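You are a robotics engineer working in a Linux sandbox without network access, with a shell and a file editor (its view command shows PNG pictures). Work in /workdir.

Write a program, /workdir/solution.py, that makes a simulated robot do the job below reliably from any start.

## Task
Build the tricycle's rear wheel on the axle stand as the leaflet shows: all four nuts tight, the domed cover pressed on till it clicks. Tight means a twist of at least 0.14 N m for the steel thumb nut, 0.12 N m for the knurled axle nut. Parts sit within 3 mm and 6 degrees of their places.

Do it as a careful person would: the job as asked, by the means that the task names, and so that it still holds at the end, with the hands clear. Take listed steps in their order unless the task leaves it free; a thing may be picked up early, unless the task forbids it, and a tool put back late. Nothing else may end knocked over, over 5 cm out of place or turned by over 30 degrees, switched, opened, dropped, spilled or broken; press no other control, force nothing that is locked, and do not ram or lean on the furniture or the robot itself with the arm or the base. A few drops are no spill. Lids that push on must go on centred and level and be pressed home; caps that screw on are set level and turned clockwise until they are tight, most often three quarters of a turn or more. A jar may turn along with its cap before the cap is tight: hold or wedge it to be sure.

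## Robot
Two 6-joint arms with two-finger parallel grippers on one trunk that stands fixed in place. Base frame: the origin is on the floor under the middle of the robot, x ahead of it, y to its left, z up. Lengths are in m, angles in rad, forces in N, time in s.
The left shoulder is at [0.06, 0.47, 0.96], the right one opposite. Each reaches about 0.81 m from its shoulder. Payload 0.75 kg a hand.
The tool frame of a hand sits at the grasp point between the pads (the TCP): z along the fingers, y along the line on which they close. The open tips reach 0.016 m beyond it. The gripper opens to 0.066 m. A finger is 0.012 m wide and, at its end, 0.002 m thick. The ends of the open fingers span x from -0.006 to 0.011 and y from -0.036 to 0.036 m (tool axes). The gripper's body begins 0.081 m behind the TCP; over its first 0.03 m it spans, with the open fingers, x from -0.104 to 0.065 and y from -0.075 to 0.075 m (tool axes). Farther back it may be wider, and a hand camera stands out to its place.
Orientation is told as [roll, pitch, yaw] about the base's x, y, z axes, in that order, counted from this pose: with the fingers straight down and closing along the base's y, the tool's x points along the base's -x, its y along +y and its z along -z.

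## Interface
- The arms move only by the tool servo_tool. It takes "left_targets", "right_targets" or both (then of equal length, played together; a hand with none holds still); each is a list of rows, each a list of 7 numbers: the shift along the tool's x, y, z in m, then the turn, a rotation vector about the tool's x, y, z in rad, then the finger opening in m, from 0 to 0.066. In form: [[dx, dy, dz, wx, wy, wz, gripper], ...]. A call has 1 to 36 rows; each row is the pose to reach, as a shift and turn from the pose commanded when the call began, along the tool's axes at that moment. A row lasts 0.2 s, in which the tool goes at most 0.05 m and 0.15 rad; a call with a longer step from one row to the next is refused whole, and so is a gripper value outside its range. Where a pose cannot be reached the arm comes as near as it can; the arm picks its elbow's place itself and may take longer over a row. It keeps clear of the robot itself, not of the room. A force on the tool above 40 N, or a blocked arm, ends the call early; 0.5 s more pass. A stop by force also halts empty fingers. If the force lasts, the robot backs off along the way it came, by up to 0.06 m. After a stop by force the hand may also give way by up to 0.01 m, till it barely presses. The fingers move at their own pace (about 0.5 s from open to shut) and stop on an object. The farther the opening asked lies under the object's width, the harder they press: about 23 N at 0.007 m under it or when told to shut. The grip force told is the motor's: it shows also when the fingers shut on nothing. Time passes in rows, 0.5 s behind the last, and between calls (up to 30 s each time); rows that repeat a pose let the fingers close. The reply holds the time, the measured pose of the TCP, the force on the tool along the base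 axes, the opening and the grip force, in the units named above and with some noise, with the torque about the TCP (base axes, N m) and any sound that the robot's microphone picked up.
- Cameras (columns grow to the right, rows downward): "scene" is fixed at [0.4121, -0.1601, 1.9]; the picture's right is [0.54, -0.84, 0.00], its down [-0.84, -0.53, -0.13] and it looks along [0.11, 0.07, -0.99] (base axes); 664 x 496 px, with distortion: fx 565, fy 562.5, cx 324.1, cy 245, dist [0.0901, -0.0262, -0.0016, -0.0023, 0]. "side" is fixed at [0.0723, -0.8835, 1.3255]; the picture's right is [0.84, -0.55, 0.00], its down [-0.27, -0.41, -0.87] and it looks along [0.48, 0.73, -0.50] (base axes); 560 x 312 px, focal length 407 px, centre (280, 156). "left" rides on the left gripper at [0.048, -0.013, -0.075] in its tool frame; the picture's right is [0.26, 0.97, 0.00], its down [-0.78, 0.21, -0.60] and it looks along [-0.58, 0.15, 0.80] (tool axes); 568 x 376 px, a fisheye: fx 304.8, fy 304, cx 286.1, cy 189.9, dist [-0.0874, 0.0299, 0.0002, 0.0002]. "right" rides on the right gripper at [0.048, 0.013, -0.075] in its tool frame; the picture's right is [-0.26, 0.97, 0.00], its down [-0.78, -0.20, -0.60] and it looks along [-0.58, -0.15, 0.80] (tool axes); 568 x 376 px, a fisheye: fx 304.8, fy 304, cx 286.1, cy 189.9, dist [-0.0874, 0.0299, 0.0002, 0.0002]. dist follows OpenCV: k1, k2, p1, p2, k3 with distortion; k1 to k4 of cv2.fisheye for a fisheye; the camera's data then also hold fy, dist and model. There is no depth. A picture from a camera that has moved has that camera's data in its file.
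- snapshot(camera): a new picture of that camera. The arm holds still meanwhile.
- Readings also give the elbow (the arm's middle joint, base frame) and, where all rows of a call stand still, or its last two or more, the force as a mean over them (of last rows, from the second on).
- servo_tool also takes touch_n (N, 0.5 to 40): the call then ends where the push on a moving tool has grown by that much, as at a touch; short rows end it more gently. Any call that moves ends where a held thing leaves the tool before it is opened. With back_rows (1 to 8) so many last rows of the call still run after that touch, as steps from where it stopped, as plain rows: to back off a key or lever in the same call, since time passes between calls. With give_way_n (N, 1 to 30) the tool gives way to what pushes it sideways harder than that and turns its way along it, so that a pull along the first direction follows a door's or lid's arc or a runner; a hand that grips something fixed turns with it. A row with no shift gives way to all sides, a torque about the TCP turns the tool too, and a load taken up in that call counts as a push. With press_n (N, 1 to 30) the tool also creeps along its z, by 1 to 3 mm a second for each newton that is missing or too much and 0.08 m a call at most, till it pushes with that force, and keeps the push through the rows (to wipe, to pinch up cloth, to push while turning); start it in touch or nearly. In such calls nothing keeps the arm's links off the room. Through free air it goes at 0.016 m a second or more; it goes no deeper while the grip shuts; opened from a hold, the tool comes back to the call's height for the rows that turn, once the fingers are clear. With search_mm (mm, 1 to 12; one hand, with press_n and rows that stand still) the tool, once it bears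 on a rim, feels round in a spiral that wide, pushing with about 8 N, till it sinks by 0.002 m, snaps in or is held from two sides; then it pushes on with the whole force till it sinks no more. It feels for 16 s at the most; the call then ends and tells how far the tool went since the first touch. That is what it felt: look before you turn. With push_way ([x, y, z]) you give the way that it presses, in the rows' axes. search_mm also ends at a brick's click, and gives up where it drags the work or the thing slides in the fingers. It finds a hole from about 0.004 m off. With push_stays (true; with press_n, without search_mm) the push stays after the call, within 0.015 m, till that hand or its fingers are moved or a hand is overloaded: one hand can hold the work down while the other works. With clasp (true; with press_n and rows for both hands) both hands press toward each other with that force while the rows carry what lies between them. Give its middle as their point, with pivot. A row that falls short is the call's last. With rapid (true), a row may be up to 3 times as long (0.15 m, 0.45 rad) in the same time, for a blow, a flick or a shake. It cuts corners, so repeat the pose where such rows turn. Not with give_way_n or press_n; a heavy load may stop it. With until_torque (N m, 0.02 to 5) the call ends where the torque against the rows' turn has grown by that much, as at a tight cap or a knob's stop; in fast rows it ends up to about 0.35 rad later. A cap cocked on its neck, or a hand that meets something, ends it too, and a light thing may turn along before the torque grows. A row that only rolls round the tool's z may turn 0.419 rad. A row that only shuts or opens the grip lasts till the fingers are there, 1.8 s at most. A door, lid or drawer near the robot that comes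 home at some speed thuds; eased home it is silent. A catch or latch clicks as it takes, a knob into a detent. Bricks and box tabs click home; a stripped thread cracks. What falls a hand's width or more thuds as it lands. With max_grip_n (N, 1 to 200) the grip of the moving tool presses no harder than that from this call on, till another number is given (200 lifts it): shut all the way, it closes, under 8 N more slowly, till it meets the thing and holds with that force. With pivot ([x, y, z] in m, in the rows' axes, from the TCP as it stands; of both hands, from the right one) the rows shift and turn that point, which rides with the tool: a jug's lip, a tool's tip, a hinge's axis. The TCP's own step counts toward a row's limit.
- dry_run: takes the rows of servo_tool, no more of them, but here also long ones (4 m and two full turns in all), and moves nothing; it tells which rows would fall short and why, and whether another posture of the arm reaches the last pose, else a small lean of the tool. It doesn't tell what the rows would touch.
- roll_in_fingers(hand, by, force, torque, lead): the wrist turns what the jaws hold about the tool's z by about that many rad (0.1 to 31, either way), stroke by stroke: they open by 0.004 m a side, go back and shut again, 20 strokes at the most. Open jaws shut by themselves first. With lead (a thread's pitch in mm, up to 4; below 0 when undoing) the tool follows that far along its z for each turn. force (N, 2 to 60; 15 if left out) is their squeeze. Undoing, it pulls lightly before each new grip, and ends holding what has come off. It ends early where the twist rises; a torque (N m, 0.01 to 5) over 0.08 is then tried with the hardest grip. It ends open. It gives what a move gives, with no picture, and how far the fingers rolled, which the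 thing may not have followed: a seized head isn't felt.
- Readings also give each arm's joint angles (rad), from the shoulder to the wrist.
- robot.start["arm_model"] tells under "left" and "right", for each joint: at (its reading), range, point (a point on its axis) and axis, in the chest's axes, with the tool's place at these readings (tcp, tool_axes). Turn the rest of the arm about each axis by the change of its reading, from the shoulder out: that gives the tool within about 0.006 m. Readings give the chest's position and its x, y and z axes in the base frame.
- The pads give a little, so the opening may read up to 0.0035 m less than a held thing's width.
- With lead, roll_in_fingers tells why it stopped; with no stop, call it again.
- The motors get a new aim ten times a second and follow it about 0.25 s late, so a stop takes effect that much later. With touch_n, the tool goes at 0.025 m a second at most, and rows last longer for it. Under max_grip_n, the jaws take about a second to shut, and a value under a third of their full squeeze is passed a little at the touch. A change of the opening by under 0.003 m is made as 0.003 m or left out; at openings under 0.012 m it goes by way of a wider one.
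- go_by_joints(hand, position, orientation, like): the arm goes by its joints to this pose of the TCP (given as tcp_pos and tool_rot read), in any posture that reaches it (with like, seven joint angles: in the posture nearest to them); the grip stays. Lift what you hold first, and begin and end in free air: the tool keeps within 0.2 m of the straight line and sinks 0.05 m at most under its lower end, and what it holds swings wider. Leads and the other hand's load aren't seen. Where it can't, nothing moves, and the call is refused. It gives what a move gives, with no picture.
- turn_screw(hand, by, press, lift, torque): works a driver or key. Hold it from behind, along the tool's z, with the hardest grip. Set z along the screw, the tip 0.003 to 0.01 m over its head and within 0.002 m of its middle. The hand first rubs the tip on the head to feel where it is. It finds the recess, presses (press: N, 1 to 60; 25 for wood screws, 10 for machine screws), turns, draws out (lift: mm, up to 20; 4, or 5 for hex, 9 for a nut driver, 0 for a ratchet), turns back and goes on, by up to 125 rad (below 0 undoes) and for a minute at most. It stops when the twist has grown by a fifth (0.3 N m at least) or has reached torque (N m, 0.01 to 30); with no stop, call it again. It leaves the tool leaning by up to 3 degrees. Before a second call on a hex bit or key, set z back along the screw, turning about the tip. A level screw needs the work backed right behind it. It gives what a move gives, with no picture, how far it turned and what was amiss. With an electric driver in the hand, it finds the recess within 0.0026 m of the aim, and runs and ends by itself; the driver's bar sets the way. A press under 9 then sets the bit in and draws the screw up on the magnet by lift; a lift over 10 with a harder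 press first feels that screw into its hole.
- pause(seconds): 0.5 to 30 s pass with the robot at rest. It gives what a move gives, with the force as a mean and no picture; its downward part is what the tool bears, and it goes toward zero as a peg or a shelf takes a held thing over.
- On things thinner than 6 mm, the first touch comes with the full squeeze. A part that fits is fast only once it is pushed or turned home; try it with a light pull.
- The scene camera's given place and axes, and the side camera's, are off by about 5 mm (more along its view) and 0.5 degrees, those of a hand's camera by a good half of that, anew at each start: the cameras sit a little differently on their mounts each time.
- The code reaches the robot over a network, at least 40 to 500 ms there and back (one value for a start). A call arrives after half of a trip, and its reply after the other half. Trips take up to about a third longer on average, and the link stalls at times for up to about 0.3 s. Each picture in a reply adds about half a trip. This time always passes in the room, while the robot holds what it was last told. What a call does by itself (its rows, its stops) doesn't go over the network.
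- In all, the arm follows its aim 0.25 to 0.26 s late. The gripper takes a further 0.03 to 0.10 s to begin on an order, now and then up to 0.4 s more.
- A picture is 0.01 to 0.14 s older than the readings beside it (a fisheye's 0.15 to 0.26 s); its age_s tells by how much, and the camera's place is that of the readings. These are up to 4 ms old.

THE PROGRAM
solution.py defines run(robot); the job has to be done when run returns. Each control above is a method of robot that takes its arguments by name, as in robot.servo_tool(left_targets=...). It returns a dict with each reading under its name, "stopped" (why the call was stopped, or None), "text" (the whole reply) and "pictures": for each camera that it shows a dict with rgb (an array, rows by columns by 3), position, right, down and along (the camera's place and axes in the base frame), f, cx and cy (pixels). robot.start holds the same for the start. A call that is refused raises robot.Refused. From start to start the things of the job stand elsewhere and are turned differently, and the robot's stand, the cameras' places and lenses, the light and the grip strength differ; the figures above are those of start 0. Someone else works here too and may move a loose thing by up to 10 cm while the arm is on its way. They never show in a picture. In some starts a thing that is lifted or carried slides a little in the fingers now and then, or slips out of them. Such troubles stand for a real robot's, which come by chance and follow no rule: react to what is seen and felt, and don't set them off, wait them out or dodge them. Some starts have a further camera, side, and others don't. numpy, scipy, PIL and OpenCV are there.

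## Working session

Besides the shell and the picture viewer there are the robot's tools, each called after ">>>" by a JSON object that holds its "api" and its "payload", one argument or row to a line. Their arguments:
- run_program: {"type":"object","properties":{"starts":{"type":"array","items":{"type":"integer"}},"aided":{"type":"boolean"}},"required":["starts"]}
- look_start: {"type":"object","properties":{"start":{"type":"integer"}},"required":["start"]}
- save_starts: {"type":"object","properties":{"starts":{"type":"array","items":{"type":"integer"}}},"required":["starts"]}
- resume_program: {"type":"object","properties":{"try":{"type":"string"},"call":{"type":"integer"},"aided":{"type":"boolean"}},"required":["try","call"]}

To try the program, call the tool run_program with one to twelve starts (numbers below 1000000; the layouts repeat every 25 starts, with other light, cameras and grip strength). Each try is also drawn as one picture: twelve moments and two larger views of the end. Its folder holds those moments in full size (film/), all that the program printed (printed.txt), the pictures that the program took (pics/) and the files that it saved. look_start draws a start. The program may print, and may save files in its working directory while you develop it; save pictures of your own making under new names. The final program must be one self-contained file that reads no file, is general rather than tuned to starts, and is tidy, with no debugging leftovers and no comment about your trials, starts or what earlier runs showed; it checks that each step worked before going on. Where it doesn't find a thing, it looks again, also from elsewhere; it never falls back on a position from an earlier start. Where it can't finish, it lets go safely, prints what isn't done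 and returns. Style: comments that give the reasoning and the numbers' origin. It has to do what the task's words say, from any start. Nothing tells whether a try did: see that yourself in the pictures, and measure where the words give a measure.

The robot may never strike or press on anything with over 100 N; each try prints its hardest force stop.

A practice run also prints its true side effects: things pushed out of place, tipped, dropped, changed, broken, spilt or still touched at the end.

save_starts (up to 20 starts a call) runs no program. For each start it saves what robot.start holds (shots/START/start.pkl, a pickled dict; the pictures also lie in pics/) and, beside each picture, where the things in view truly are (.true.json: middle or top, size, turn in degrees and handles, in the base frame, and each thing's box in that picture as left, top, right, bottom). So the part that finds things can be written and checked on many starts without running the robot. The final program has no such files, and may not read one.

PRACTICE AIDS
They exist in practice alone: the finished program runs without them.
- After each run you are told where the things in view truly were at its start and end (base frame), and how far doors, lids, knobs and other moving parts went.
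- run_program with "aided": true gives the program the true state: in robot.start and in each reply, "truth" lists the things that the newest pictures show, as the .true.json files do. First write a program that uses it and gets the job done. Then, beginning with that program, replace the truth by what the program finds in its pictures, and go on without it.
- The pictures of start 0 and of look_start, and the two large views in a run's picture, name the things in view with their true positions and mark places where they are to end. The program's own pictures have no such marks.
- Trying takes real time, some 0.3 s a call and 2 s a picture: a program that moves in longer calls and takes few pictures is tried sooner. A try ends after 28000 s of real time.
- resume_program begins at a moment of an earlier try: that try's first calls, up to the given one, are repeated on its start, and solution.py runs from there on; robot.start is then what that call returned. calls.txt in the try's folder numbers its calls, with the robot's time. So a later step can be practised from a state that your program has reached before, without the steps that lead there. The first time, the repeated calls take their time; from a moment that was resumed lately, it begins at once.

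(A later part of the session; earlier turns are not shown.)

```bash
cd /workdir; cat src/e_find.py src/f_bench.py
```

```text
# ------------------------------------------------------ finding things in pictures

BIG = ("studded disc", "tyre", "drilled disc")
SMALL = ("collar", "thumb nut", "bush", "washer", "axle nut", "cover")
COUNT = {"thumb nut": 3}    # one of each other part
EITHER_WAY_UP = ("collar", "washer", "axle nut", "tyre")


def top_view(view, image, origin, half, pitch):
    """`image` laid on the level plane through the body `origin`: values, places, where it is seen."""
    x, y = np.meshgrid(*(np.arange(-h, h, pitch) for h in half), indexing="ij")
    places = origin.p + np.dstack([x, y, 0 * x]) @ origin.R.T
    uv = view.project(places)
    seen = view.shows(uv, 1) & ((places - view.p) @ view.R[:, 2] > 0.02)
    return view.sample(uv, image), places, seen


def peaks(score, apart, least, most):
    """Indices of the highest local maxima."""
    rows, columns = np.nonzero((score >= cv2.dilate(score, np.ones((apart, apart)))) & (score > least))
    order = np.argsort(-score[rows, columns])[:most]
    return rows[order], columns[order]


def has_colour(kind, rgb):
    """From 0 to 1, how much each pixel has that thing's colour. Ratios stand any light."""
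    r, g, b = np.moveaxis(rgb + 1, -1, 0)
    if kind == "board":
        value = np.minimum(((r - b) / (r + b) - 0.1) / 0.08, (1.5 - r / g) / 0.1) * (r > 0.7 * np.median(r))
    elif kind == "tyre":
        value = (0.85 * np.median(r) - np.maximum(r, g)) / (0.2 * np.median(r))
    else:
        value = (r / g - 1.4) / 0.2
    return np.clip(value, 0, 1).astype(np.float32)


def colour_places(view, kind, origin, half, yaw=0.0):
    """The likeliest places of a large thing: its colour within its outline and not around it."""
    pitch = 5 * MM
    colour, places, seen = top_view(view, has_colour(kind, view.smooth), origin, half, pitch)
    x, y = np.mgrid[-90:91, -90:91] * pitch
    if kind == "board":
        x, y = np.abs(x * np.cos(yaw) + y * np.sin(yaw)), np.abs(y * np.cos(yaw) - x * np.sin(yaw))
        inside, outside = (x < 0.16) & (y < 0.39), (x < 0.2) & (y < 0.43)
    else:
        radius, r = RADIUS[kind], np.hypot(x, y)[66:-66, 66:-66]
        inside, outside = (r < radius) & (r > (0.066 if kind == "tyre" else 0)), r < radius + 0.03
    kernel = inside / inside.sum() - (outside & ~inside) / (outside & ~inside).sum()
    score = cv2.filter2D((colour - 0.5) * seen, -1, kernel.astype(np.float32), borderType=cv2.BORDER_CONSTANT)
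    best = peaks(score, 11, 0.12, 4)
    return list(zip(score[best], places[best]))


def align_by_wood(view, board, things):
    """Bring a view that is off by degrees to where it shows wood just where the bare board is."""
    pitch, half = 4 * MM, np.array([0.2, 0.44])
    x, y = np.meshgrid(*(np.arange(-h, h, pitch) for h in half))
    bare = ((np.abs(x) < 0.16) & (np.abs(y) < 0.39)).ravel()
    X = board.p + np.c_[x.ravel(), y.ravel(), 0 * x.ravel()] @ board.R.T
    for body in things:
        bare &= ~body.shape.blocks((X - body.p) @ body.R, (view.p - body.p) @ body.R)
    plan = cv2.GaussianBlur(bare.reshape(x.shape).astype(np.float32), (0, 0), 1)
    uv = np.mgrid[4:view.width:9, 4:view.height:9].reshape(2, -1).T.astype(float)
    uv = uv[view.shows(uv)]
    wood, rays = has_colour("board", view.sample(uv)) - 0.5, view.rays(uv)
    mean, cov, random = np.zeros(6), 2 * view.cov, np.random.default_rng(0)
    for _ in range(12):     # draw poses, keep the best tenth, and draw again about those
        moves = random.multivariate_normal(mean, cov, 300)
        sight = rays @ Rotation.from_rotvec(-moves[:, 3:]).as_matrix() @ board.R
        eye = ((view.p + moves[:, :3] - board.p) @ board.R)[:, None]
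        hits = eye[..., :2] + sight[..., :2] * eye[..., 2:] / np.maximum(-sight[..., 2:], 1e-3)
        score = view.sample((hits + half) / pitch, plan) @ wood - 0.1 * (moves @ view.prior[2] * moves).sum(1)
        best = moves[np.argsort(-score)[:30]]
        mean, cov = best.mean(0), 1.3 * np.cov(best.T) + 0.1 * cov
    view.p, view.R = view.p + mean[:3], turn(mean[3:]) @ view.R


def blobs(view, origin, half):
    """Places that differ in colour from what lies around them, over about a small part's width."""
    rgb, places, seen = top_view(view, view.smooth, origin, half, 2 * MM)
    sight = view.p - places
    distance = np.linalg.norm(sight, axis=2)
    seen &= (distance < 0.48) & (sight[..., 2] > 0.35 * distance)
    if not seen.any():
        return []
    rgb = np.clip(rgb, 0, 255).astype(np.uint8)
    nearest = distance_transform_edt(~seen, return_distances=False, return_indices=True)
    rgb = rgb[tuple(nearest)]       # what isn't seen counts as its nearest neighbour that is
    ground = cv2.medianBlur(rgb, 41).astype(np.float32)     # a median keeps the board's edge
    odd = np.minimum(np.linalg.norm(rgb - ground, axis=2) / (ground.mean(2) + 30) / 0.45, 1) * seen
    score = np.zeros(seen.shape, np.float32)
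    for width in (4, 7):    # a blob falls off in all directions, a stripe or an edge only in one
        smooth = cv2.GaussianBlur(odd.astype(np.float32), (0, 0), width)
        xx, yy, xy = (cv2.Sobel(smooth, cv2.CV_32F, *order, scale=width ** 2 / 4) for order in ((2, 0), (0, 2), (1, 1)))
        score = np.maximum(score, (-(xx + yy) / 2 - np.hypot((xx - yy) / 2, xy)) * seen)
    best = peaks(score, 11, 0.11, 20)
    return list(zip(score[best], places[best]))


def shifted_to_edges(view, field, body, radius, pitch, others=()):
    """Slide a guess over the level plane to where the picture's edges agree best; gives its merit."""
    pixel = norm(body.p - view.p) / view.focal[0]
    local, uv, normal, _ = visible_edges(view, body, others, max(3, RADIUS.get(body.kind, 0.1) / pixel / 8))
    if len(uv) < 12:
        return -np.inf
    steps = np.arange(-radius, radius + 1e-9, pitch)
    shifts = np.array([(x, y, 0) for x in steps for y in steps])
    if body.kind in SMALL:      # a small part moves in the picture without changing its form
        uv = uv + (view.project(body.middle + shifts) - view.project(body.middle))[:, None]
    else:
        uv = view.project(body.p + local @ body.R.T + shifts[:, None])
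    score = edge_agreement(view, field, uv, normal)
    body.p = body.p + shifts[score.argmax()]
    return score.max() * np.sqrt(len(normal))


def spun_to_edges(view, disc, others, spins):
    """Turn a disc by that one of `spins` which lays its three studs or holes on the picture's edges."""
    start, scores = disc.R, []
    for spin in spins:
        disc.R = start @ turn(UP * spin)
        local, uv, normal, _ = visible_edges(view, disc, others, 2)
        near = np.abs(np.hypot(local[:, 0], local[:, 1]) - STUD_CIRCLE) < 11 * MM
        agreement = edge_agreement(view, view.edges(), uv[near], normal[near]) if near.any() else 0
        scores.append((agreement - 0.05) * near.sum() * (1 - 0.1 * abs(spin) / spins[-1]))
    if max(scores) > 4:
        start = start @ turn(UP * spins[np.argmax(scores)])
    disc.R = start


def evidence(body):
    """After a fit: outline that lies on edges speaks for a guess, the rest against it."""
    return (body.match - 0.4) * body.seen


def colour_fits(view, body):
    """Tells apart what has nearly the same outline: the black collar from the brass nut, and so on."""
    angle = np.arange(24) * np.pi / 12
    ring = np.c_[np.cos(angle), np.sin(angle), 0 * angle]

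    def colours(X):
        uv = view.project(X)
        return view.sample(uv[view.shows(uv)]) + 1

    # The upper face shows a part's own colour; the sides of bright metal mirror the wood.
    face = body.middle + body.axis * np.sign(body.axis[2]) * HEIGHT[body.kind] / 2 * (abs(body.axis[2]) > 0.5)
    r = RADIUS[body.kind] * (0.88 if body.kind == "tyre" else 0.7)
    own, around = colours(face + r * ring @ body.R.T), colours(body.middle + 2.4 * r * ring)
    if len(own) < 4 or len(around) < 4:
        return False
    red, green, blue = np.median(own, 0)
    light, yellow = green / np.median(around), (green - blue) / (green + blue)
    if body.kind.endswith("disc"):
        return red > 1.4 * green
    if body.kind in ("collar", "tyre"):
        return light < 0.9 and yellow < 0.22
    if body.kind == "axle nut":
        return red < 1.9 * green and (yellow > 0.09 or green > 235)     # glare bleaches the brass
    if body.kind in ("washer", "cover"):
        middle = colours(face + np.vstack([ring * r * MM for r in (2, 5, 8)]) @ body.R.T)
        if len(middle) and (middle.std(0).max() > 0.1 * middle.mean()) != (body.kind == "washer"):
            return False    # the one has a hole, the other is plain
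    return yellow < 0.27 and (light > 0.62 or body.kind in ("thumb nut", "washer"))


# ------------------------------------------------------------- what lies where

WORK_AREA = (0.23, 0.57)    # half sizes, about the board's middle, of where parts are sought


class Bench:
    """The robot's picture of the work place, and the looking that keeps it true."""

    def __init__(self, robot):
        self.robot = robot
        self.left, self.right = self.arms = [Arm(robot, side) for side in ("left", "right")]
        self.board = self.pegs = None
        self.stand = None       # with all that is built round the axle
        self.wheel = None       # what is built off the axle and can spin about it: studs, holes, thumb nuts
        self.loose, self.built = [], []     # the loose parts; the kinds of the built ones
        self.strange = []       # places where something showed that could not be made out

    @property
    def axle(self):
        return self.stand.p

    def other(self, arm):
        return self.left if arm is self.right else self.right

    def on_board(self, p):
        """How far (m) inside the board's edge a place is, and the way out over the nearest edge."""
        local = (p - self.board.p) @ self.board.R
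        inside = np.array([0.16, 0.39]) - np.abs(local[:2])
        i = inside.argmin()
        return inside[i], self.board.R[:, i] * np.sign(local[i])

    def floor(self, p):
        return self.board.p[2] - (BOARD_THICKNESS if self.on_board(p)[0] < 0 else 0)

    def held(self, arm):
        return [arm.held.borne_by(*arm.pose())] if arm.held else []

    def standing(self):
        return [self.stand, self.pegs] + [self.wheel] * ("studded disc" in self.built) + self.loose

    def things(self, but=None):
        return [body for body in self.standing() if body is not but] + self.held(self.left) + self.held(self.right)

    # Room for the hand.

    def clearance(self, p, R, opening, but=None):
        """Least distance from the hand at this pose to the table, the leaflet and the things on it."""
        X = p + hand_points(opening) @ R.T
        local = (X - self.board.p) @ self.board.R
        over_board = (np.abs(local[:, :2]) < (0.163, 0.393)).all(1)
        # The fingertips may come close to the table; their height is planned apart.
        gap = min((local[:, 2] + BOARD_THICKNESS * ~over_board).min() + 6 * MM,
                  (0.197 + 0.5 * local[:, 2] - local[:, 0]).min())      # the leaflet leans back from 4 cm behind it
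        for body in self.standing():
            if body is not but and norm(body.p - p) < 0.3:
                gap = min(gap, body.shape.distance((X - body.p) @ body.R).min())
        return gap

    def rest(self, arm):
        """Up and back beside the trunk, clear of the other arm's work and the scene camera's view."""
        p = np.array([0.24, 0.33 * np.sign(arm.shoulder[1]), 0.98])
        if norm(arm.pose()[0] - p) > 0.04:
            self.cross_to(arm, p, leaning(0.5 * azimuth_of(p - arm.shoulder), 0), rest=0)

    def cross_to(self, arm, p, R, rest=2):
        """Go to a pose over everything that stands in the way."""
        here, axes = arm.pose()
        for lift in np.arange(0, 0.2, 0.015):
            level = min(here[2], p[2]) + lift
            over = [np.r_[point[:2], max(point[2], level)] for point in (here, p)]
            start, end = arm.solve(over[0], axes), arm.solve(over[1], R)
            if all(self.clear_way(arm, *arm.pose(start + (end - start) * s)) for s in np.linspace(0, 1, 16)[1:-1]):
                break
        path = arm.line(over[0], axes) if over[0][2] > here[2] + 1 * MM else []
        path += arm.arc(start, end)
        path += arm.line(p, R, start=(over[1], R)) if over[1][2] > p[2] + 1 * MM else []
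        arm.follow(path, rest)

    def clear_way(self, arm, p, R):
        """Whether a hand in passing, and what it holds, keeps a safe 15 mm from everything."""
        if self.stand is None:
            return p[2] > 0.9
        if arm.held:
            kind, axes = arm.held.kind, R @ arm.held.R
            angle = np.arange(24) * np.pi / 12
            ring = RADIUS[kind] * np.c_[np.cos(angle), np.sin(angle), 0 * angle]
            X = p + R @ arm.held.p + np.vstack([ring * s for s in (0, 0.25, 0.5, 0.75, 1)]) @ axes.T
            if X[:, 2].min() < self.board.p[2] + 0.012 or any(
                    body.shape.distance((X - body.p) @ body.R).min() < 0.013
                    for body in self.standing()):
                return False
        return p[2] > self.board.p[2] + 0.035 and self.clearance(p, R, arm.width) > 0.015

    # Looking.

    def look(self, arm, *hiders):
        """A picture from the hand, its pose fitted to the board, the stand and the wheel so far."""
        view = arm.snapshot()
        self.place(arm, view, hiders)
        return view

    def place(self, arm, view, hiders=()):
        """Fit the view to the landmarks; if they lie on its edges, the arm learns from that."""
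        cov, hiders = arm.error_cov, list(hiders) + self.held(self.left) + self.held(self.right)
        # The stand is loose on the board, and a hand at work on it may shift it.
        near = norm((arm.pose(view.q)[0] - self.axle)[:2]) < 0.12
        play = 0.7 * MM if near else 0.15 * MM
        for lost in (0, 0.3):
            arm.error_cov = cov + np.diag(np.r_[lost * ERROR_SIZES[:12], np.zeros(6)]) ** 2
            prior = arm.expect_view(view)
            trials = [self.fitted(copy.copy(view), hiders, play)]
            if np.trace(view.cov[3:, 3:]) > (0.25 * DEG) ** 2:  # enough to take one edge for its neighbour
                trial = copy.copy(view)
                align_by_wood(trial, self.board, self.standing() + hiders)
                trials.append(self.fitted(trial, hiders, play))
            if near and min(trials[0].stand.match, trials[0].wheel.match) < 0.6:
                trials.append(self.fitted(copy.copy(view), hiders, play, search=True))
            best = max(trials, key=evidence)
            if best.seen > 40 and best.match > 0.5:
                view.__dict__.update(best.__dict__, placed=True)
                arm.learn(view, prior)
                self.set_stand(view.stand.p, azimuth_of(view.stand.R[:, 0]), azimuth_of(view.wheel.R[:, 0]))
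                return
        arm.error_cov = cov
        arm.expect_view(view)
        view.prior, view.match, view.seen = None, 0, 0

    def fitted(self, view, hiders, play, search=False):
        """One try at placing a view, along with the stand and the wheel, which spins at a touch."""
        stand, wheel = view.stand, view.wheel = self.stand.copy(), self.wheel.copy()
        if search:
            shifted_to_edges(view, view.edges(), stand, 8 * MM, 1 * MM, hiders)
            wheel.p = stand.p
        marks = [self.board, self.pegs, expect(stand, (play, play, 0.05 * MM), 0.0005, play / 0.15)]
        if "studded disc" in self.built:
            if norm(view.p - self.axle) < 0.3:
                spun_to_edges(view, wheel, [stand] + hiders, np.arange(-1, 1.01, 0.025 if search else 0.125)
                              * (60 if search else 12) * DEG)
            marks.append(expect(wheel, (0.7 * MM, 0.7 * MM, 0.3 * MM), 0.004, 0.02))
        # Loose parts tie the pictures together where little else shows, but only loosely.
        near = [body for body in self.loose if norm(body.p - view.p) < 0.3 and body.resting]
        marks += [expect(body.copy(), (1 * MM, 1 * MM, 0.3 * MM), 0.003, 0.02) for body in near]
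        fit([view], marks, (4, 3, 2, 1.5), [body for body in self.loose if body not in near] + hiders)
        return view

    def set_stand(self, place, yaw, spin):
        self.stand.p = self.wheel.p = np.r_[place[:2], self.board.p[2]]
        self.stand.R, self.wheel.R = turn(UP * yaw), turn(UP * spin)

    def look_at(self, arm, point, distance, leans=(-0.15, 0.05, 0.25, 0.45, 0.65), turns=(0, 0.3, -0.3, 0.6, -0.6)):
        """Look at a point from `distance` or a little more, as steeply as the arm can."""
        # Just short of the fingertips, the picture is free on both sides.
        sight = unit(np.array([-0.42, 0.0, 0.9]))
        outward = azimuth_of(point - arm.shoulder)
        for far, lean, off in itertools.product((distance, distance + 0.03, distance + 0.06), leans, turns):
            R = leaning(0.7 * outward + off, lean)
            p = point - R @ (arm.mount()[0] + far * sight)
            if arm.slack(p, R) > 0.04 and self.clearance(p, R, WIDE_OPEN) > 0.025:
                self.rest(self.other(arm))
                arm.opening = WIDE_OPEN
                self.cross_to(arm, p, R)
                return self.look(arm)
        return None

    def recognise(self, view, place, kinds, radius=12 * MM):
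        """The part of one of these kinds that best explains the edges near a place, or None."""
        field, guesses = view.edges(), []
        others = [body for body in self.things()
                  if body not in self.loose or norm((body.middle - place)[:2]) > radius + 8 * MM]
        for kind in kinds:
            for body, resting in self.guesses(kind, place):
                odds = 1 if body.tilt < 0.01 else 0.85 if body.tilt < 3 else 0.75    # most parts stand upright
                merit = shifted_to_edges(view, field, body, radius, max(radius / 8, 1.5 * MM), others)
                guesses.append((merit * odds, odds, resting, body))
        best = None
        for merit, odds, resting, body in sorted(guesses, key=lambda guess: -guess[0])[:8]:
            if merit > 0:
                self.refine(body, [view], resting, others, (4, 3, 2, 1.5))
                if body.kind.endswith("disc"):
                    spun_to_edges(view, body, others, np.arange(-60, 60, 1.5) * DEG)
                    self.refine(body, [view], resting, others, (2, 1.5))
                body.merit = (body.all_round - 0.35) * body.seen * odds
                if (body.seen > 15 and body.all_round > 0.45 and colour_fits(view, body)
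                        and (best is None or body.merit > best.merit)):
                    best = body
        return best

    def guesses(self, kind, place):
        """The ways in which a part may lie at a place, each with whether it stands flat."""
        inside, outward = self.on_board(place)
        top, radius, half = self.board.p[2], RADIUS[kind], HEIGHT[kind] / 2
        floors = [z for z, there in ((top, inside > -0.012), (top - BOARD_THICKNESS, inside < 0.012 - radius)) if there]
        poses = [(floor + half, UP, True) for floor in floors]
        if kind == "washer":
            poses.append((top + PEG_SHOULDER + half, UP, True))
        if kind in ("thumb nut", "bush"):
            poses += [(floor + half, -UP, True) for floor in floors]
        if kind in SMALL and radius < 0.015:
            full = np.pi if kind in EITHER_WAY_UP else 2 * np.pi
            # Of two like ends, the top is the one that fell outwards, off the board.
            ways = azimuth_of(outward) + np.arange(-full / 2, full / 2, np.pi / 6)
            poses += [(floor + radius, heading(way), False) for floor in floors for way in ways]
        if -radius - 0.012 < inside < 0.014:    # over half off the board, resting on its edge
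            for tilt in (np.arcsin(min(BOARD_THICKNESS / (share * radius), 0.7)) for share in (1, 1.7)):
                poses.append((top - BOARD_THICKNESS + radius * np.sin(tilt) + half * np.cos(tilt),
                              UP * np.cos(tilt) + outward * np.sin(tilt), False))
        for z, axis, resting in poses:
            yield Body(kind, np.r_[place[:2], z] - axis * half, swing(UP, axis)), resting

    def refine(self, body, views, resting, others, reaches=(3, 2, 1.5), steady=False):
        """Fit a loose part; one that stands flat keeps its height and stays level."""
        spin = 0.1 if body.kind.endswith("disc") else 0.01
        if resting or steady:
            expect(body, (0.01, 0.01, 0.4 * MM if resting else 1 * MM), 0.005, spin)
        else:
            expect(body, (0.01, 0.01, 2 * MM), 0.2)
        fit(views, [body], reaches, others)
        body.resting = resting

    def note(self, body):
        """Enter a part that was seen, unless a clearer sighting speaks against it."""
        rivals = [old for old in self.loose if norm(old.middle - body.middle) < 0.018]
        left = COUNT.get(body.kind, 1) - self.built.count(body.kind)
        alike = sorted((old for old in self.loose if old.kind == body.kind and old not in rivals),
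                       key=lambda old: -old.merit)
        rivals += alike[max(left - 1, 0):]
        if left and all(body.merit > old.merit for old in rivals):
            self.loose = [old for old in self.loose if old not in rivals] + [body]
            self.strange += [old.middle for old in rivals]
        else:
            self.strange.append(body.middle)

    def doubtful(self):
        """The places where something showed that no known part accounts for."""
        self.strange = [place for i, place in enumerate(self.strange)
                        if all(norm((place - other)[:2]) > 0.02 for other in self.strange[:i])
                        and all(norm((place - body.middle)[:2]) > RADIUS[body.kind] + 0.008 for body in self.loose)]
        return self.strange

    def missing(self):
        return 11 - len(self.loose + self.built) - sum(bool(arm.held) for arm in self.arms)

    def nearer_arm(self, place):
        return self.right if norm((place - self.right.shoulder)[:2]) < 0.72 else self.left

    def spot_small(self, view):
        """Note all small parts that a hand's picture shows."""
        plane = Body("board", self.board.p + UP * 0.01, self.board.R)
        for score, place in blobs(view, plane, WORK_AREA):
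            around = place + np.array([(0, 0, 0), (1, 0, 0), (-1, 0, 0), (0, 1, 0), (0, -1, 0)]) * 6 * MM
            if not any(body.shape.blocks((around - body.p) @ body.R, (view.p - body.p) @ body.R).sum() > 3
                       for body in self.things() if body.kind not in SMALL):
                body = self.recognise(view, place, SMALL)
                if body:
                    self.note(body)
                elif score > 0.17:
                    self.strange.append(place)

    def spot_big(self, view, kinds=BIG):
        plane = Body("board", self.board.p + UP * 0.012, self.board.R)
        for group in (("tyre",), ("studded disc", "drilled disc")):
            for _, place in colour_places(view, group[0], plane, WORK_AREA) if set(group) & set(kinds) else ():
                body = norm((place - self.axle)[:2]) > 0.1 and self.recognise(view, place, group)
                if body:
                    self.note(body)

    def survey(self):
        """Look over the whole board with both hands, and from other places while parts are missing."""
        self.strange = []
        for x, shift in ((-0.09, 0), (-0.03, 0.08), (-0.12, -0.08)):
            for arm, stations in ((self.right, (0.03, -0.15, -0.33)), (self.left, (0.16, 0.34))):
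                views = [self.look_at(arm, self.board.p + self.board.R @ (x, shift + y, 0), 0.3) for y in stations]
                for view in filter(None, views):
                    self.place(arm, view)   # again, with what the later pictures have taught
                    if view.placed:
                        self.spot_big(view)
                        self.spot_small(view)
            for place in sorted(self.doubtful(), key=lambda place: -self.on_board(place)[0])[:4]:
                view = self.missing() and self.look_at(self.nearer_arm(place), place, 0.15)
                if view and view.placed:
                    self.spot_small(view)
            if not self.missing():
                return

    def find_board(self, picture):
        """Fit the board and the stand to a fixed camera's picture; they then define the bench's frame."""
        view = View(picture, colour_cast(picture))
        reach = Body("board", (0.55, 0, 0.75))     # the area before the robot, at the height of a table
        _, place, yaw = max(((*best, yaw) for yaw in np.arange(-30, 31, 3) * DEG
                             for best in colour_places(view, "board", reach, (0.55, 0.9), yaw)[:1]),
                            key=lambda found: found[0], default=(0, None, 0))
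        if place is None:
            return False
        fixture = Body("fixture", place, turn(UP * yaw))
        shifted_to_edges(view, view.edges(), fixture, 0.03, 0.003)
        fit([view], [expect(fixture, (0.02, 0.02, 0.005), 0.002, 0.05)], (8, 5, 3, 2, 1.5))
        # The board is level, which the camera's given pose misses by a little.
        fixture.R = turn(UP * azimuth_of(fixture.R[:, 0]))
        fit([expect(view, 0.008, 0.7 * DEG)], [expect(fixture, (0.01, 0.01, 1e-5), 1e-4, 0.05)], (3, 2, 1.5))
        if fixture.all_round < 0.4:
            return False
        self.board, self.pegs, self.stand, self.wheel = (
            Body(kind, place).borne_by(fixture.p, fixture.R)
            for kind, place in (("board", np.zeros(3)), ("pegs", PEG), ("stand", AXLE), ("wheel", AXLE)))
        self.spot_big(view)
        return True


def hand_points(opening):
    """Points all over the fingers and the gripper's body, in the tool frame."""
    blade, root = FINGER
    share = np.linspace(0, 1, 9)[:, None, None]
    finger = np.vstack([(blade[:4] * (1 - share) + blade[[4, 6, 5, 7]] * share).reshape(-1, 3), root])
    finger = finger + ACROSS * opening / 2
    return np.vstack([finger, finger * (1, -1, 1), PALM])
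```

```bash
cd /workdir; cat src/g_handle.py
```

```text
# -------------------------------------------------------- taking and passing parts

PINCH = np.array([3.5, 0, 11]) * MM     # in the tool frame: where the toed-in fingertips press
TIP_CORNERS = FINGER[0][:2]
# For each part, in mm: the width that the fingers meet, the best height to pinch it at, and the
# height of what lies under the fingertips there (on the board, on the part or on the wheel).
GRIPS = {kind: np.array(sizes) * MM for kind, sizes in {
    "collar": (21.4, 7, 0), "studded disc": (21.6, 26, 12), "tyre": (19.3, 14, 8),
    "drilled disc": (32.2, 10, 2.7), "thumb nut": (19.8, 15.5, 0), "bush": (26, 15, 10), "washer": (39.2, 3, 0),
    "axle nut": (21, 9, 2), "cover": (38, 10, 2.5)}.items()}
TYRE_WALL = 76.3 * MM       # radius of the middle of the tyre's wall
PLAY = 14 * MM              # the fingers come down this much wider than the part
SPARE = 10 * MM             # and let go of it by this much, where there is less room
CROSSING = 107 * MM         # height over the board at which a part clears the axle
HOVER = 32 * MM             # height over a grasp from which the hand looks and comes down
SPINS = np.arange(0, 360, 10) * DEG
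SLANTS = np.arange(0, 51, 5) * DEG      # far from the shoulder, the fingers have to lean outwards


def grasp(kind, spin, slant, side=1):
    """A part as it sits in the hand, taken with the fingers at `slant` to its axis.

    The tyre is too wide for the hand and is taken by its wall, on the hand's left or right `side`.
    """
    _, height, ledge = GRIPS[kind]
    R = leaning(spin, slant)
    p = -R @ PINCH + (side * TYRE_WALL * R[:, 1] if kind == "tyre" else 0)
    p[2] += max(height, ledge + 0.8 * MM - ((TIP_CORNERS - PINCH) @ R[2]).min())
    return Body(kind, -p @ R, R.T)


def hand_for(held, p, R):
    """The hand's pose that puts what it holds at the pose p, R."""
    R = R @ held.R.T
    return p - R @ held.p, R


def pinched(held):
    """The point on a held part's axis that lies between the fingertips, in the tool frame."""
    return held.p + held.axis * GRIPS[held.kind][1]


def lowest_point(body):
    """Height of the lowest point of a part, however it is turned."""
    _, _, _, outer, z0, z1 = body.shape.tubes.T
    return body.p[2] + (np.minimum(z0 * body.axis[2], z1 * body.axis[2]) - outer * np.sin(body.tilt)).min()


def lowest_tip(p, R, opening):
    return p[2] + (TIP_CORNERS @ R[2]).min() - abs(R[2, 1]) * opening / 2


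class Handler(Bench):
    """Finds parts, picks them up, and passes or turns them until the right hand holds them well."""

    def ease(self, arm, p, R, opening, but=None, rise=HOVER, stretch=False):
        """Up to 1: how well a hand reaches a pose from above and has room there; 0 or less: not at all."""
        reach = (min(arm.slack(p, R, stretch), arm.slack(p + UP * rise, R, stretch)) - 0.015) / 0.3
        if reach <= 0:
            return 0.0
        room = (self.clearance(p, R, opening, but) - 1 * MM) / (4.5 * MM)
        return min(reach, room, 1) * (0.6 + 0.2 * np.cos(arm.solve(p, R)[[3, 5]]).sum())

    def best_seat(self, held, seats):
        """Of the seats (poses in the wheel's frame), the easiest for this hold: (ease, seat)."""
        def ease(seat):
            part = seat.borne_by(self.wheel.p + UP * 2 * MM, self.wheel.R)      # it may slide the last 2 mm
            return self.ease(self.right, *hand_for(held, part.p, part.R), GRIPS[held.kind][0] + SPARE,
                             rise=CROSSING - seat.p[2])

        return max(((ease(seat), seat) for seat in seats), key=lambda way: way[0])

    def grasps(self, arm, part, slants, stretch=False):
        """The grasps that this arm can take on a part where it lies: (ease, slant, the part in the hand)."""
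        opening = GRIPS[part.kind][0] + PLAY
        for slant, spin, side in itertools.product(slants, SPINS, (1, -1) if part.kind == "tyre" else (1,)):
            held = grasp(part.kind, spin, slant, side)
            p, R = hand_for(held, part.p, part.R)
            if R[2, 2] > -0.53 or abs(R[2, 1]) > 0.3:       # from above, and closing about level
                continue
            floor = max(self.floor(p + R @ (PINCH + ACROSS * s * opening / 2)) for s in (1, -1))
            short = max(floor + 0.5 * MM - lowest_tip(p, R, opening), 0)
            if short < 3 * MM:
                held.p = held.p - UP * short @ R
                ease = self.ease(arm, p + UP * short, R, opening, part, stretch=stretch)
                if ease > 0:
                    yield ease * (1 - 2 * abs(R[2, 1])) * (1 - short / (6 * MM)), slant, held

    def locate(self, kind):
        """The part of this kind, freshly seen from close by; if it was moved, it is sought again."""
        for _ in range(5):
            parts = [body for body in self.loose if body.kind == kind]
            if not parts:
                self.survey()
                continue
            part = max(parts, key=lambda body: (self.screened(body.middle), body.merit))
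            arm = self.nearer_arm(part.p)
            self.loose.remove(part)
            for distance in (0.12 + RADIUS[kind], 0.25):
                self.loose.append(part)
                view = self.look_at(arm, part.middle, distance)
                self.loose.remove(part)
                if view is None:
                    continue
                found = self.recognise(view, part.middle, SMALL if kind in SMALL else (kind,))
                if found:
                    self.note(found)
                else:
                    self.spot_big(view)
                    self.spot_small(view)
                if found and found.kind == kind and found in self.loose:
                    found.views = [view]
                    return found
                if any(body.kind == kind for body in self.loose) and kind != "thumb nut":
                    break
        raise Trouble(f"the {kind} is nowhere to be seen")

    def check_grip(self, arm, kind):
        if arm.width < GRIPS[kind][0] - 6 * MM:
            raise Mishap(f"the {kind} is not between the fingers")

    def close_on(self, arm, kind):
        arm.grip(0)
        self.check_grip(arm, kind)

    def let_go(self, arm, kind, rise=HOVER):
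        """Take the strain off the arm first, or it would spring and drag things as the fingers open."""
        arm.push(0)
        arm.held = None
        arm.grip(GRIPS[kind][0] + SPARE)
        arm.rise(rise, rest=2)

    def pick(self, arm, part, held, giver=None):
        """Take a part with this grasp, from where it lies or from the other hand."""
        p, R = hand_for(held, part.p, part.R)
        if not giver:
            self.rest(self.other(arm))
        arm.opening = GRIPS[part.kind][0] + PLAY
        self.cross_to(arm, p + UP * HOVER, R)
        view, seen = self.look(arm), part.copy()
        others = self.standing() if giver else self.things(part)
        self.refine(seen, [view], part.resting, others, (6, 4, 3, 2, 1.5))
        if seen.match < 0.4 or norm(seen.p - part.p) > 5 * MM:
            raise Mishap(f"the {part.kind} is not where it was seen")
        self.refine(seen, [view] + part.views, False, others, (2, 1.5), steady=part.resting)
        p = p + seen.middle - part.middle
        arm.settle(p + UP * 12 * MM, R, np.array([1.2, 1.2, 3]) * MM, 4, 0.012)
        arm.settle(p, R, np.array([1, 1, 0.7]) * MM, 6, 0.005)
        self.close_on(arm, part.kind)
        arm.held = held = seen.within(*arm.pose())
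        if part.kind != "tyre":     # the fingers centre it
            held.p = held.p - ACROSS * pinched(held)[1]
        if giver:
            self.let_go(giver, part.kind, 0.05)
            self.rest(giver)
        else:
            self.loose = [body for body in self.loose if body is not part]
            arm.rise(HOVER, rest=2)
        self.check_hold(arm)

    def check_hold(self, arm):
        """Look, and measure how the part sits in the hand, where it may have slid or swung."""
        view, held = self.look(arm), arm.held
        self.check_grip(arm, held.kind)
        p, R = arm.hand_in(view)
        body, best = expect(held.borne_by(p, R), 1.5 * MM, 0.1, 0.03), -np.inf
        x, z = np.mgrid[-7:7.1:0.7, -7:7.1:1.0].reshape(2, -1) * MM
        shifts = np.c_[x, 0 * x, z] @ R.T
        for pivot in (0, -0.1, 0.1, -0.2, 0.2):
            trial = held.within(PINCH, np.eye(3)).borne_by(p + R @ PINCH, R @ turn(ACROSS * pivot))
            local, _, normal, _ = visible_edges(view, trial, self.standing(), 5)
            if len(local):
                uv = view.project(trial.p + local @ trial.R.T + shifts[:, None])
                score = edge_agreement(view, view.edges(), uv, normal) - 5 * np.hypot(x, z) - 0.2 * abs(pivot)
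                if score.max() > best:
                    best, body.p, body.R = score.max(), trial.p + shifts[score.argmax()], trial.R
        fit([view], [body], (3, 2, 1.5), self.standing())
        if body.match > 0.4:
            arm.held = body.within(p, R)
        return body

    def screened(self, X):
        """Whether the finished wheel would stand between the hands and these places."""
        return np.linalg.norm(X - self.axle - (0.06, 0, 0), axis=-1) < 0.135

    def free_spots(self, arm, kind):
        """Places on the board, and their merit: nothing lies near, and this hand and the right one reach them."""
        x, y = np.mgrid[-0.12:0.121:0.02, -0.36:0.361:0.02].reshape(2, -1)
        X = self.board.p + np.c_[x, y, 0 * x] @ self.board.R.T
        room = np.min([body.shape.distance((X + UP * 0.008 - body.p) @ body.R) for body in self.standing()]
                      + [np.linalg.norm(X - place, axis=1) - 0.015 for place in self.doubtful()], 0) - RADIUS[kind]
        own, far = (np.linalg.norm((X - hand.shoulder)[:, :2], axis=1) for hand in (arm, self.right))
        # Up to 0.5 m from its shoulder a hand can lean any way; at 0.62 m it still has some choice.
        reach = np.abs(far - (0.5 if arm is self.right else 0.62)) / 0.2 + np.maximum(own - 0.62, 0) / 0.1
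        return X, np.minimum(room / 0.045, 1) - reach - 3 * self.screened(X) - 9 * (room < 0.012) - 9 * (far > 0.7)

    def way_down(self, arm, held):
        """The best way to put a held part on a free spot: merit, and the hand's pose.

        Within 30 degrees of upright, a part rights itself. One that the hand can't turn so far is laid
        on its side, in such a way that leaning fingers can take it from its top.
        """
        spots, merit = self.free_spots(arm, held.kind)
        upright, best = -rotvec(swing(FINGERS_DOWN @ held.axis, UP))[1], (-np.inf, None, None)
        leans = np.clip(wrap(upright + np.array([0, 8, -8, 90, -90]) * DEG), -31 * DEG, 50 * DEG)
        for lean, i, azimuth in itertools.product(dict.fromkeys(leans), np.argsort(-merit)[:10], SPINS[::2]):
            R = leaning(azimuth, lean)
            body = Body(held.kind, R @ held.p, R @ held.R)
            worth = merit[i] - (2 * body.tilt if body.tilt < 30 * DEG else 1.5 + abs(body.tilt - 90 * DEG))
            if worth + 1 > best[0]:
                if body.tilt >= 30 * DEG:
                    worth -= 2 * (self.right.slack(spots[i] + UP * 0.02, leaning(azimuth_of(-body.axis), 45 * DEG)) < 0.1)
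                p = spots[i] - body.middle * (1, 1, 0) - UP * min(lowest_point(body), lowest_tip(np.zeros(3), R, 0))
                ease = self.ease(arm, p, R, GRIPS[held.kind][0] + PLAY)
                if ease > 0 and worth + ease > best[0]:
                    best = (worth + ease, p, R)
        return best

    def set_down(self, arm):
        merit, p, R = self.way_down(arm, arm.held)
        if merit < -5:
            raise Trouble(f"there is no place to put the {arm.held.kind} down")
        self.cross_to(arm, p + UP * 20 * MM, R)
        self.check_hold(arm)
        body = arm.held.borne_by(p, R)
        p = p + UP * (self.board.p[2] - min(lowest_point(body), lowest_tip(p, R, 0)))
        arm.move(p + UP * 5 * MM, R, 0.008, rest=2)
        arm.move(p - UP * 1 * MM, R, 0.004, rest=2, free=False)
        if arm.pose()[0][2] > p[2] + 4 * MM:
            self.strange.append(body.middle)
            raise Mishap(f"something is in the way of the {body.kind}")
        self.loose += self.held(arm)
        self.let_go(arm, body.kind)

    def hand_over(self, seats):
        """The tyre is too big for any free spot, so it goes from the left hand to the right in the air."""
        left, right = self.arms
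        centre, apart = np.array([0.47, 0, self.board.p[2] + 0.13]), 38 * DEG
        self.rest(right)
        for _ in range(2):      # the second time with its sag in the fingers known
            self.cross_to(left, *hand_for(left.held, centre, turn(UP * (-apart - bearing(left.held.R.T)))))
            self.check_hold(left)
        tyre, = self.held(left)
        ways = [grasp("tyre", apart - azimuth_of(tyre.R[:, 0]), slant, -1) for slant in SLANTS[4:]]
        held = max(ways, key=lambda held: min(self.ease(right, *hand_for(held, tyre.p, tyre.R), 0),
                                              self.best_seat(held, seats)[0]))
        self.pick(right, tyre, held, left)

    def choose_grasp(self, part, seats):
        """The arm and its grasp: one that also serves on a seat, else one to stand the part better."""
        seat_ease, ways = {}, []
        for ease, slant, held in self.grasps(self.right, part, SLANTS):
            # Only the drilled disc's spin in the hand matters on the seat, and the tyre's side.
            key = (slant, held.p[1] > 0.03, bearing(held.R.T) if part.kind == "drilled disc" else 0)
            if key not in seat_ease:
                seat_ease[key] = self.best_seat(held, seats)[0]
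            if seat_ease[key] > 0:
                ways.append((min(ease, seat_ease[key]) + 0.2 * ease - 0.3 * slant, self.right, held))
        for stretch in (False, True):
            ways = ways or list(self.first_grasps(part, stretch))
        if not ways:
            raise Trouble(f"neither hand can get at the {part.kind}")
        return max(ways, key=lambda way: way[0])[1:]

    def first_grasps(self, part, stretch):
        """Grasps on a part that is out of the right hand's easy reach, or lies askew: (merit, arm, hold)."""
        for arm in self.arms:
            best, slants = {}, np.arange(-170, 181, 10) * DEG
            if stretch:     # so far out, few slants serve
                slants = np.arange(-180, 180, 2.5) * DEG
            for ease, slant, held in self.grasps(arm, part, slants, stretch):
                if part.kind == "tyre" and arm is self.left and held.p[1] < 0 and slant > 15 * DEG:
                    yield 9 + ease - abs(slant - 30 * DEG), arm, held       # this way it can be handed over
                best[slant] = max(best.get(slant, (0, None)), (ease, held), key=lambda way: way[0])
            for ease, held in best.values():
                yield ease * (1 + 3 * stretch) + self.way_down(arm, held)[0], arm, held

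    def take(self, kind, seats):
        """Get a part into the right hand, held so that it can go on one of the seats; gives that seat."""
        for _ in range(10):
            if self.left.held and kind == "tyre" and self.left.held.p[1] < 0:
                self.hand_over(seats)
            elif self.left.held:
                self.set_down(self.left)
            elif self.right.held:
                ease, seat = self.best_seat(self.right.held, seats)
                if ease > 0:
                    return seat
                self.set_down(self.right)
            else:
                part = self.locate(kind)
                arm, held = self.choose_grasp(part, seats)
                self.pick(arm, part, held)
        raise Trouble(f"no grasp on the {kind} serves to put it on")
```

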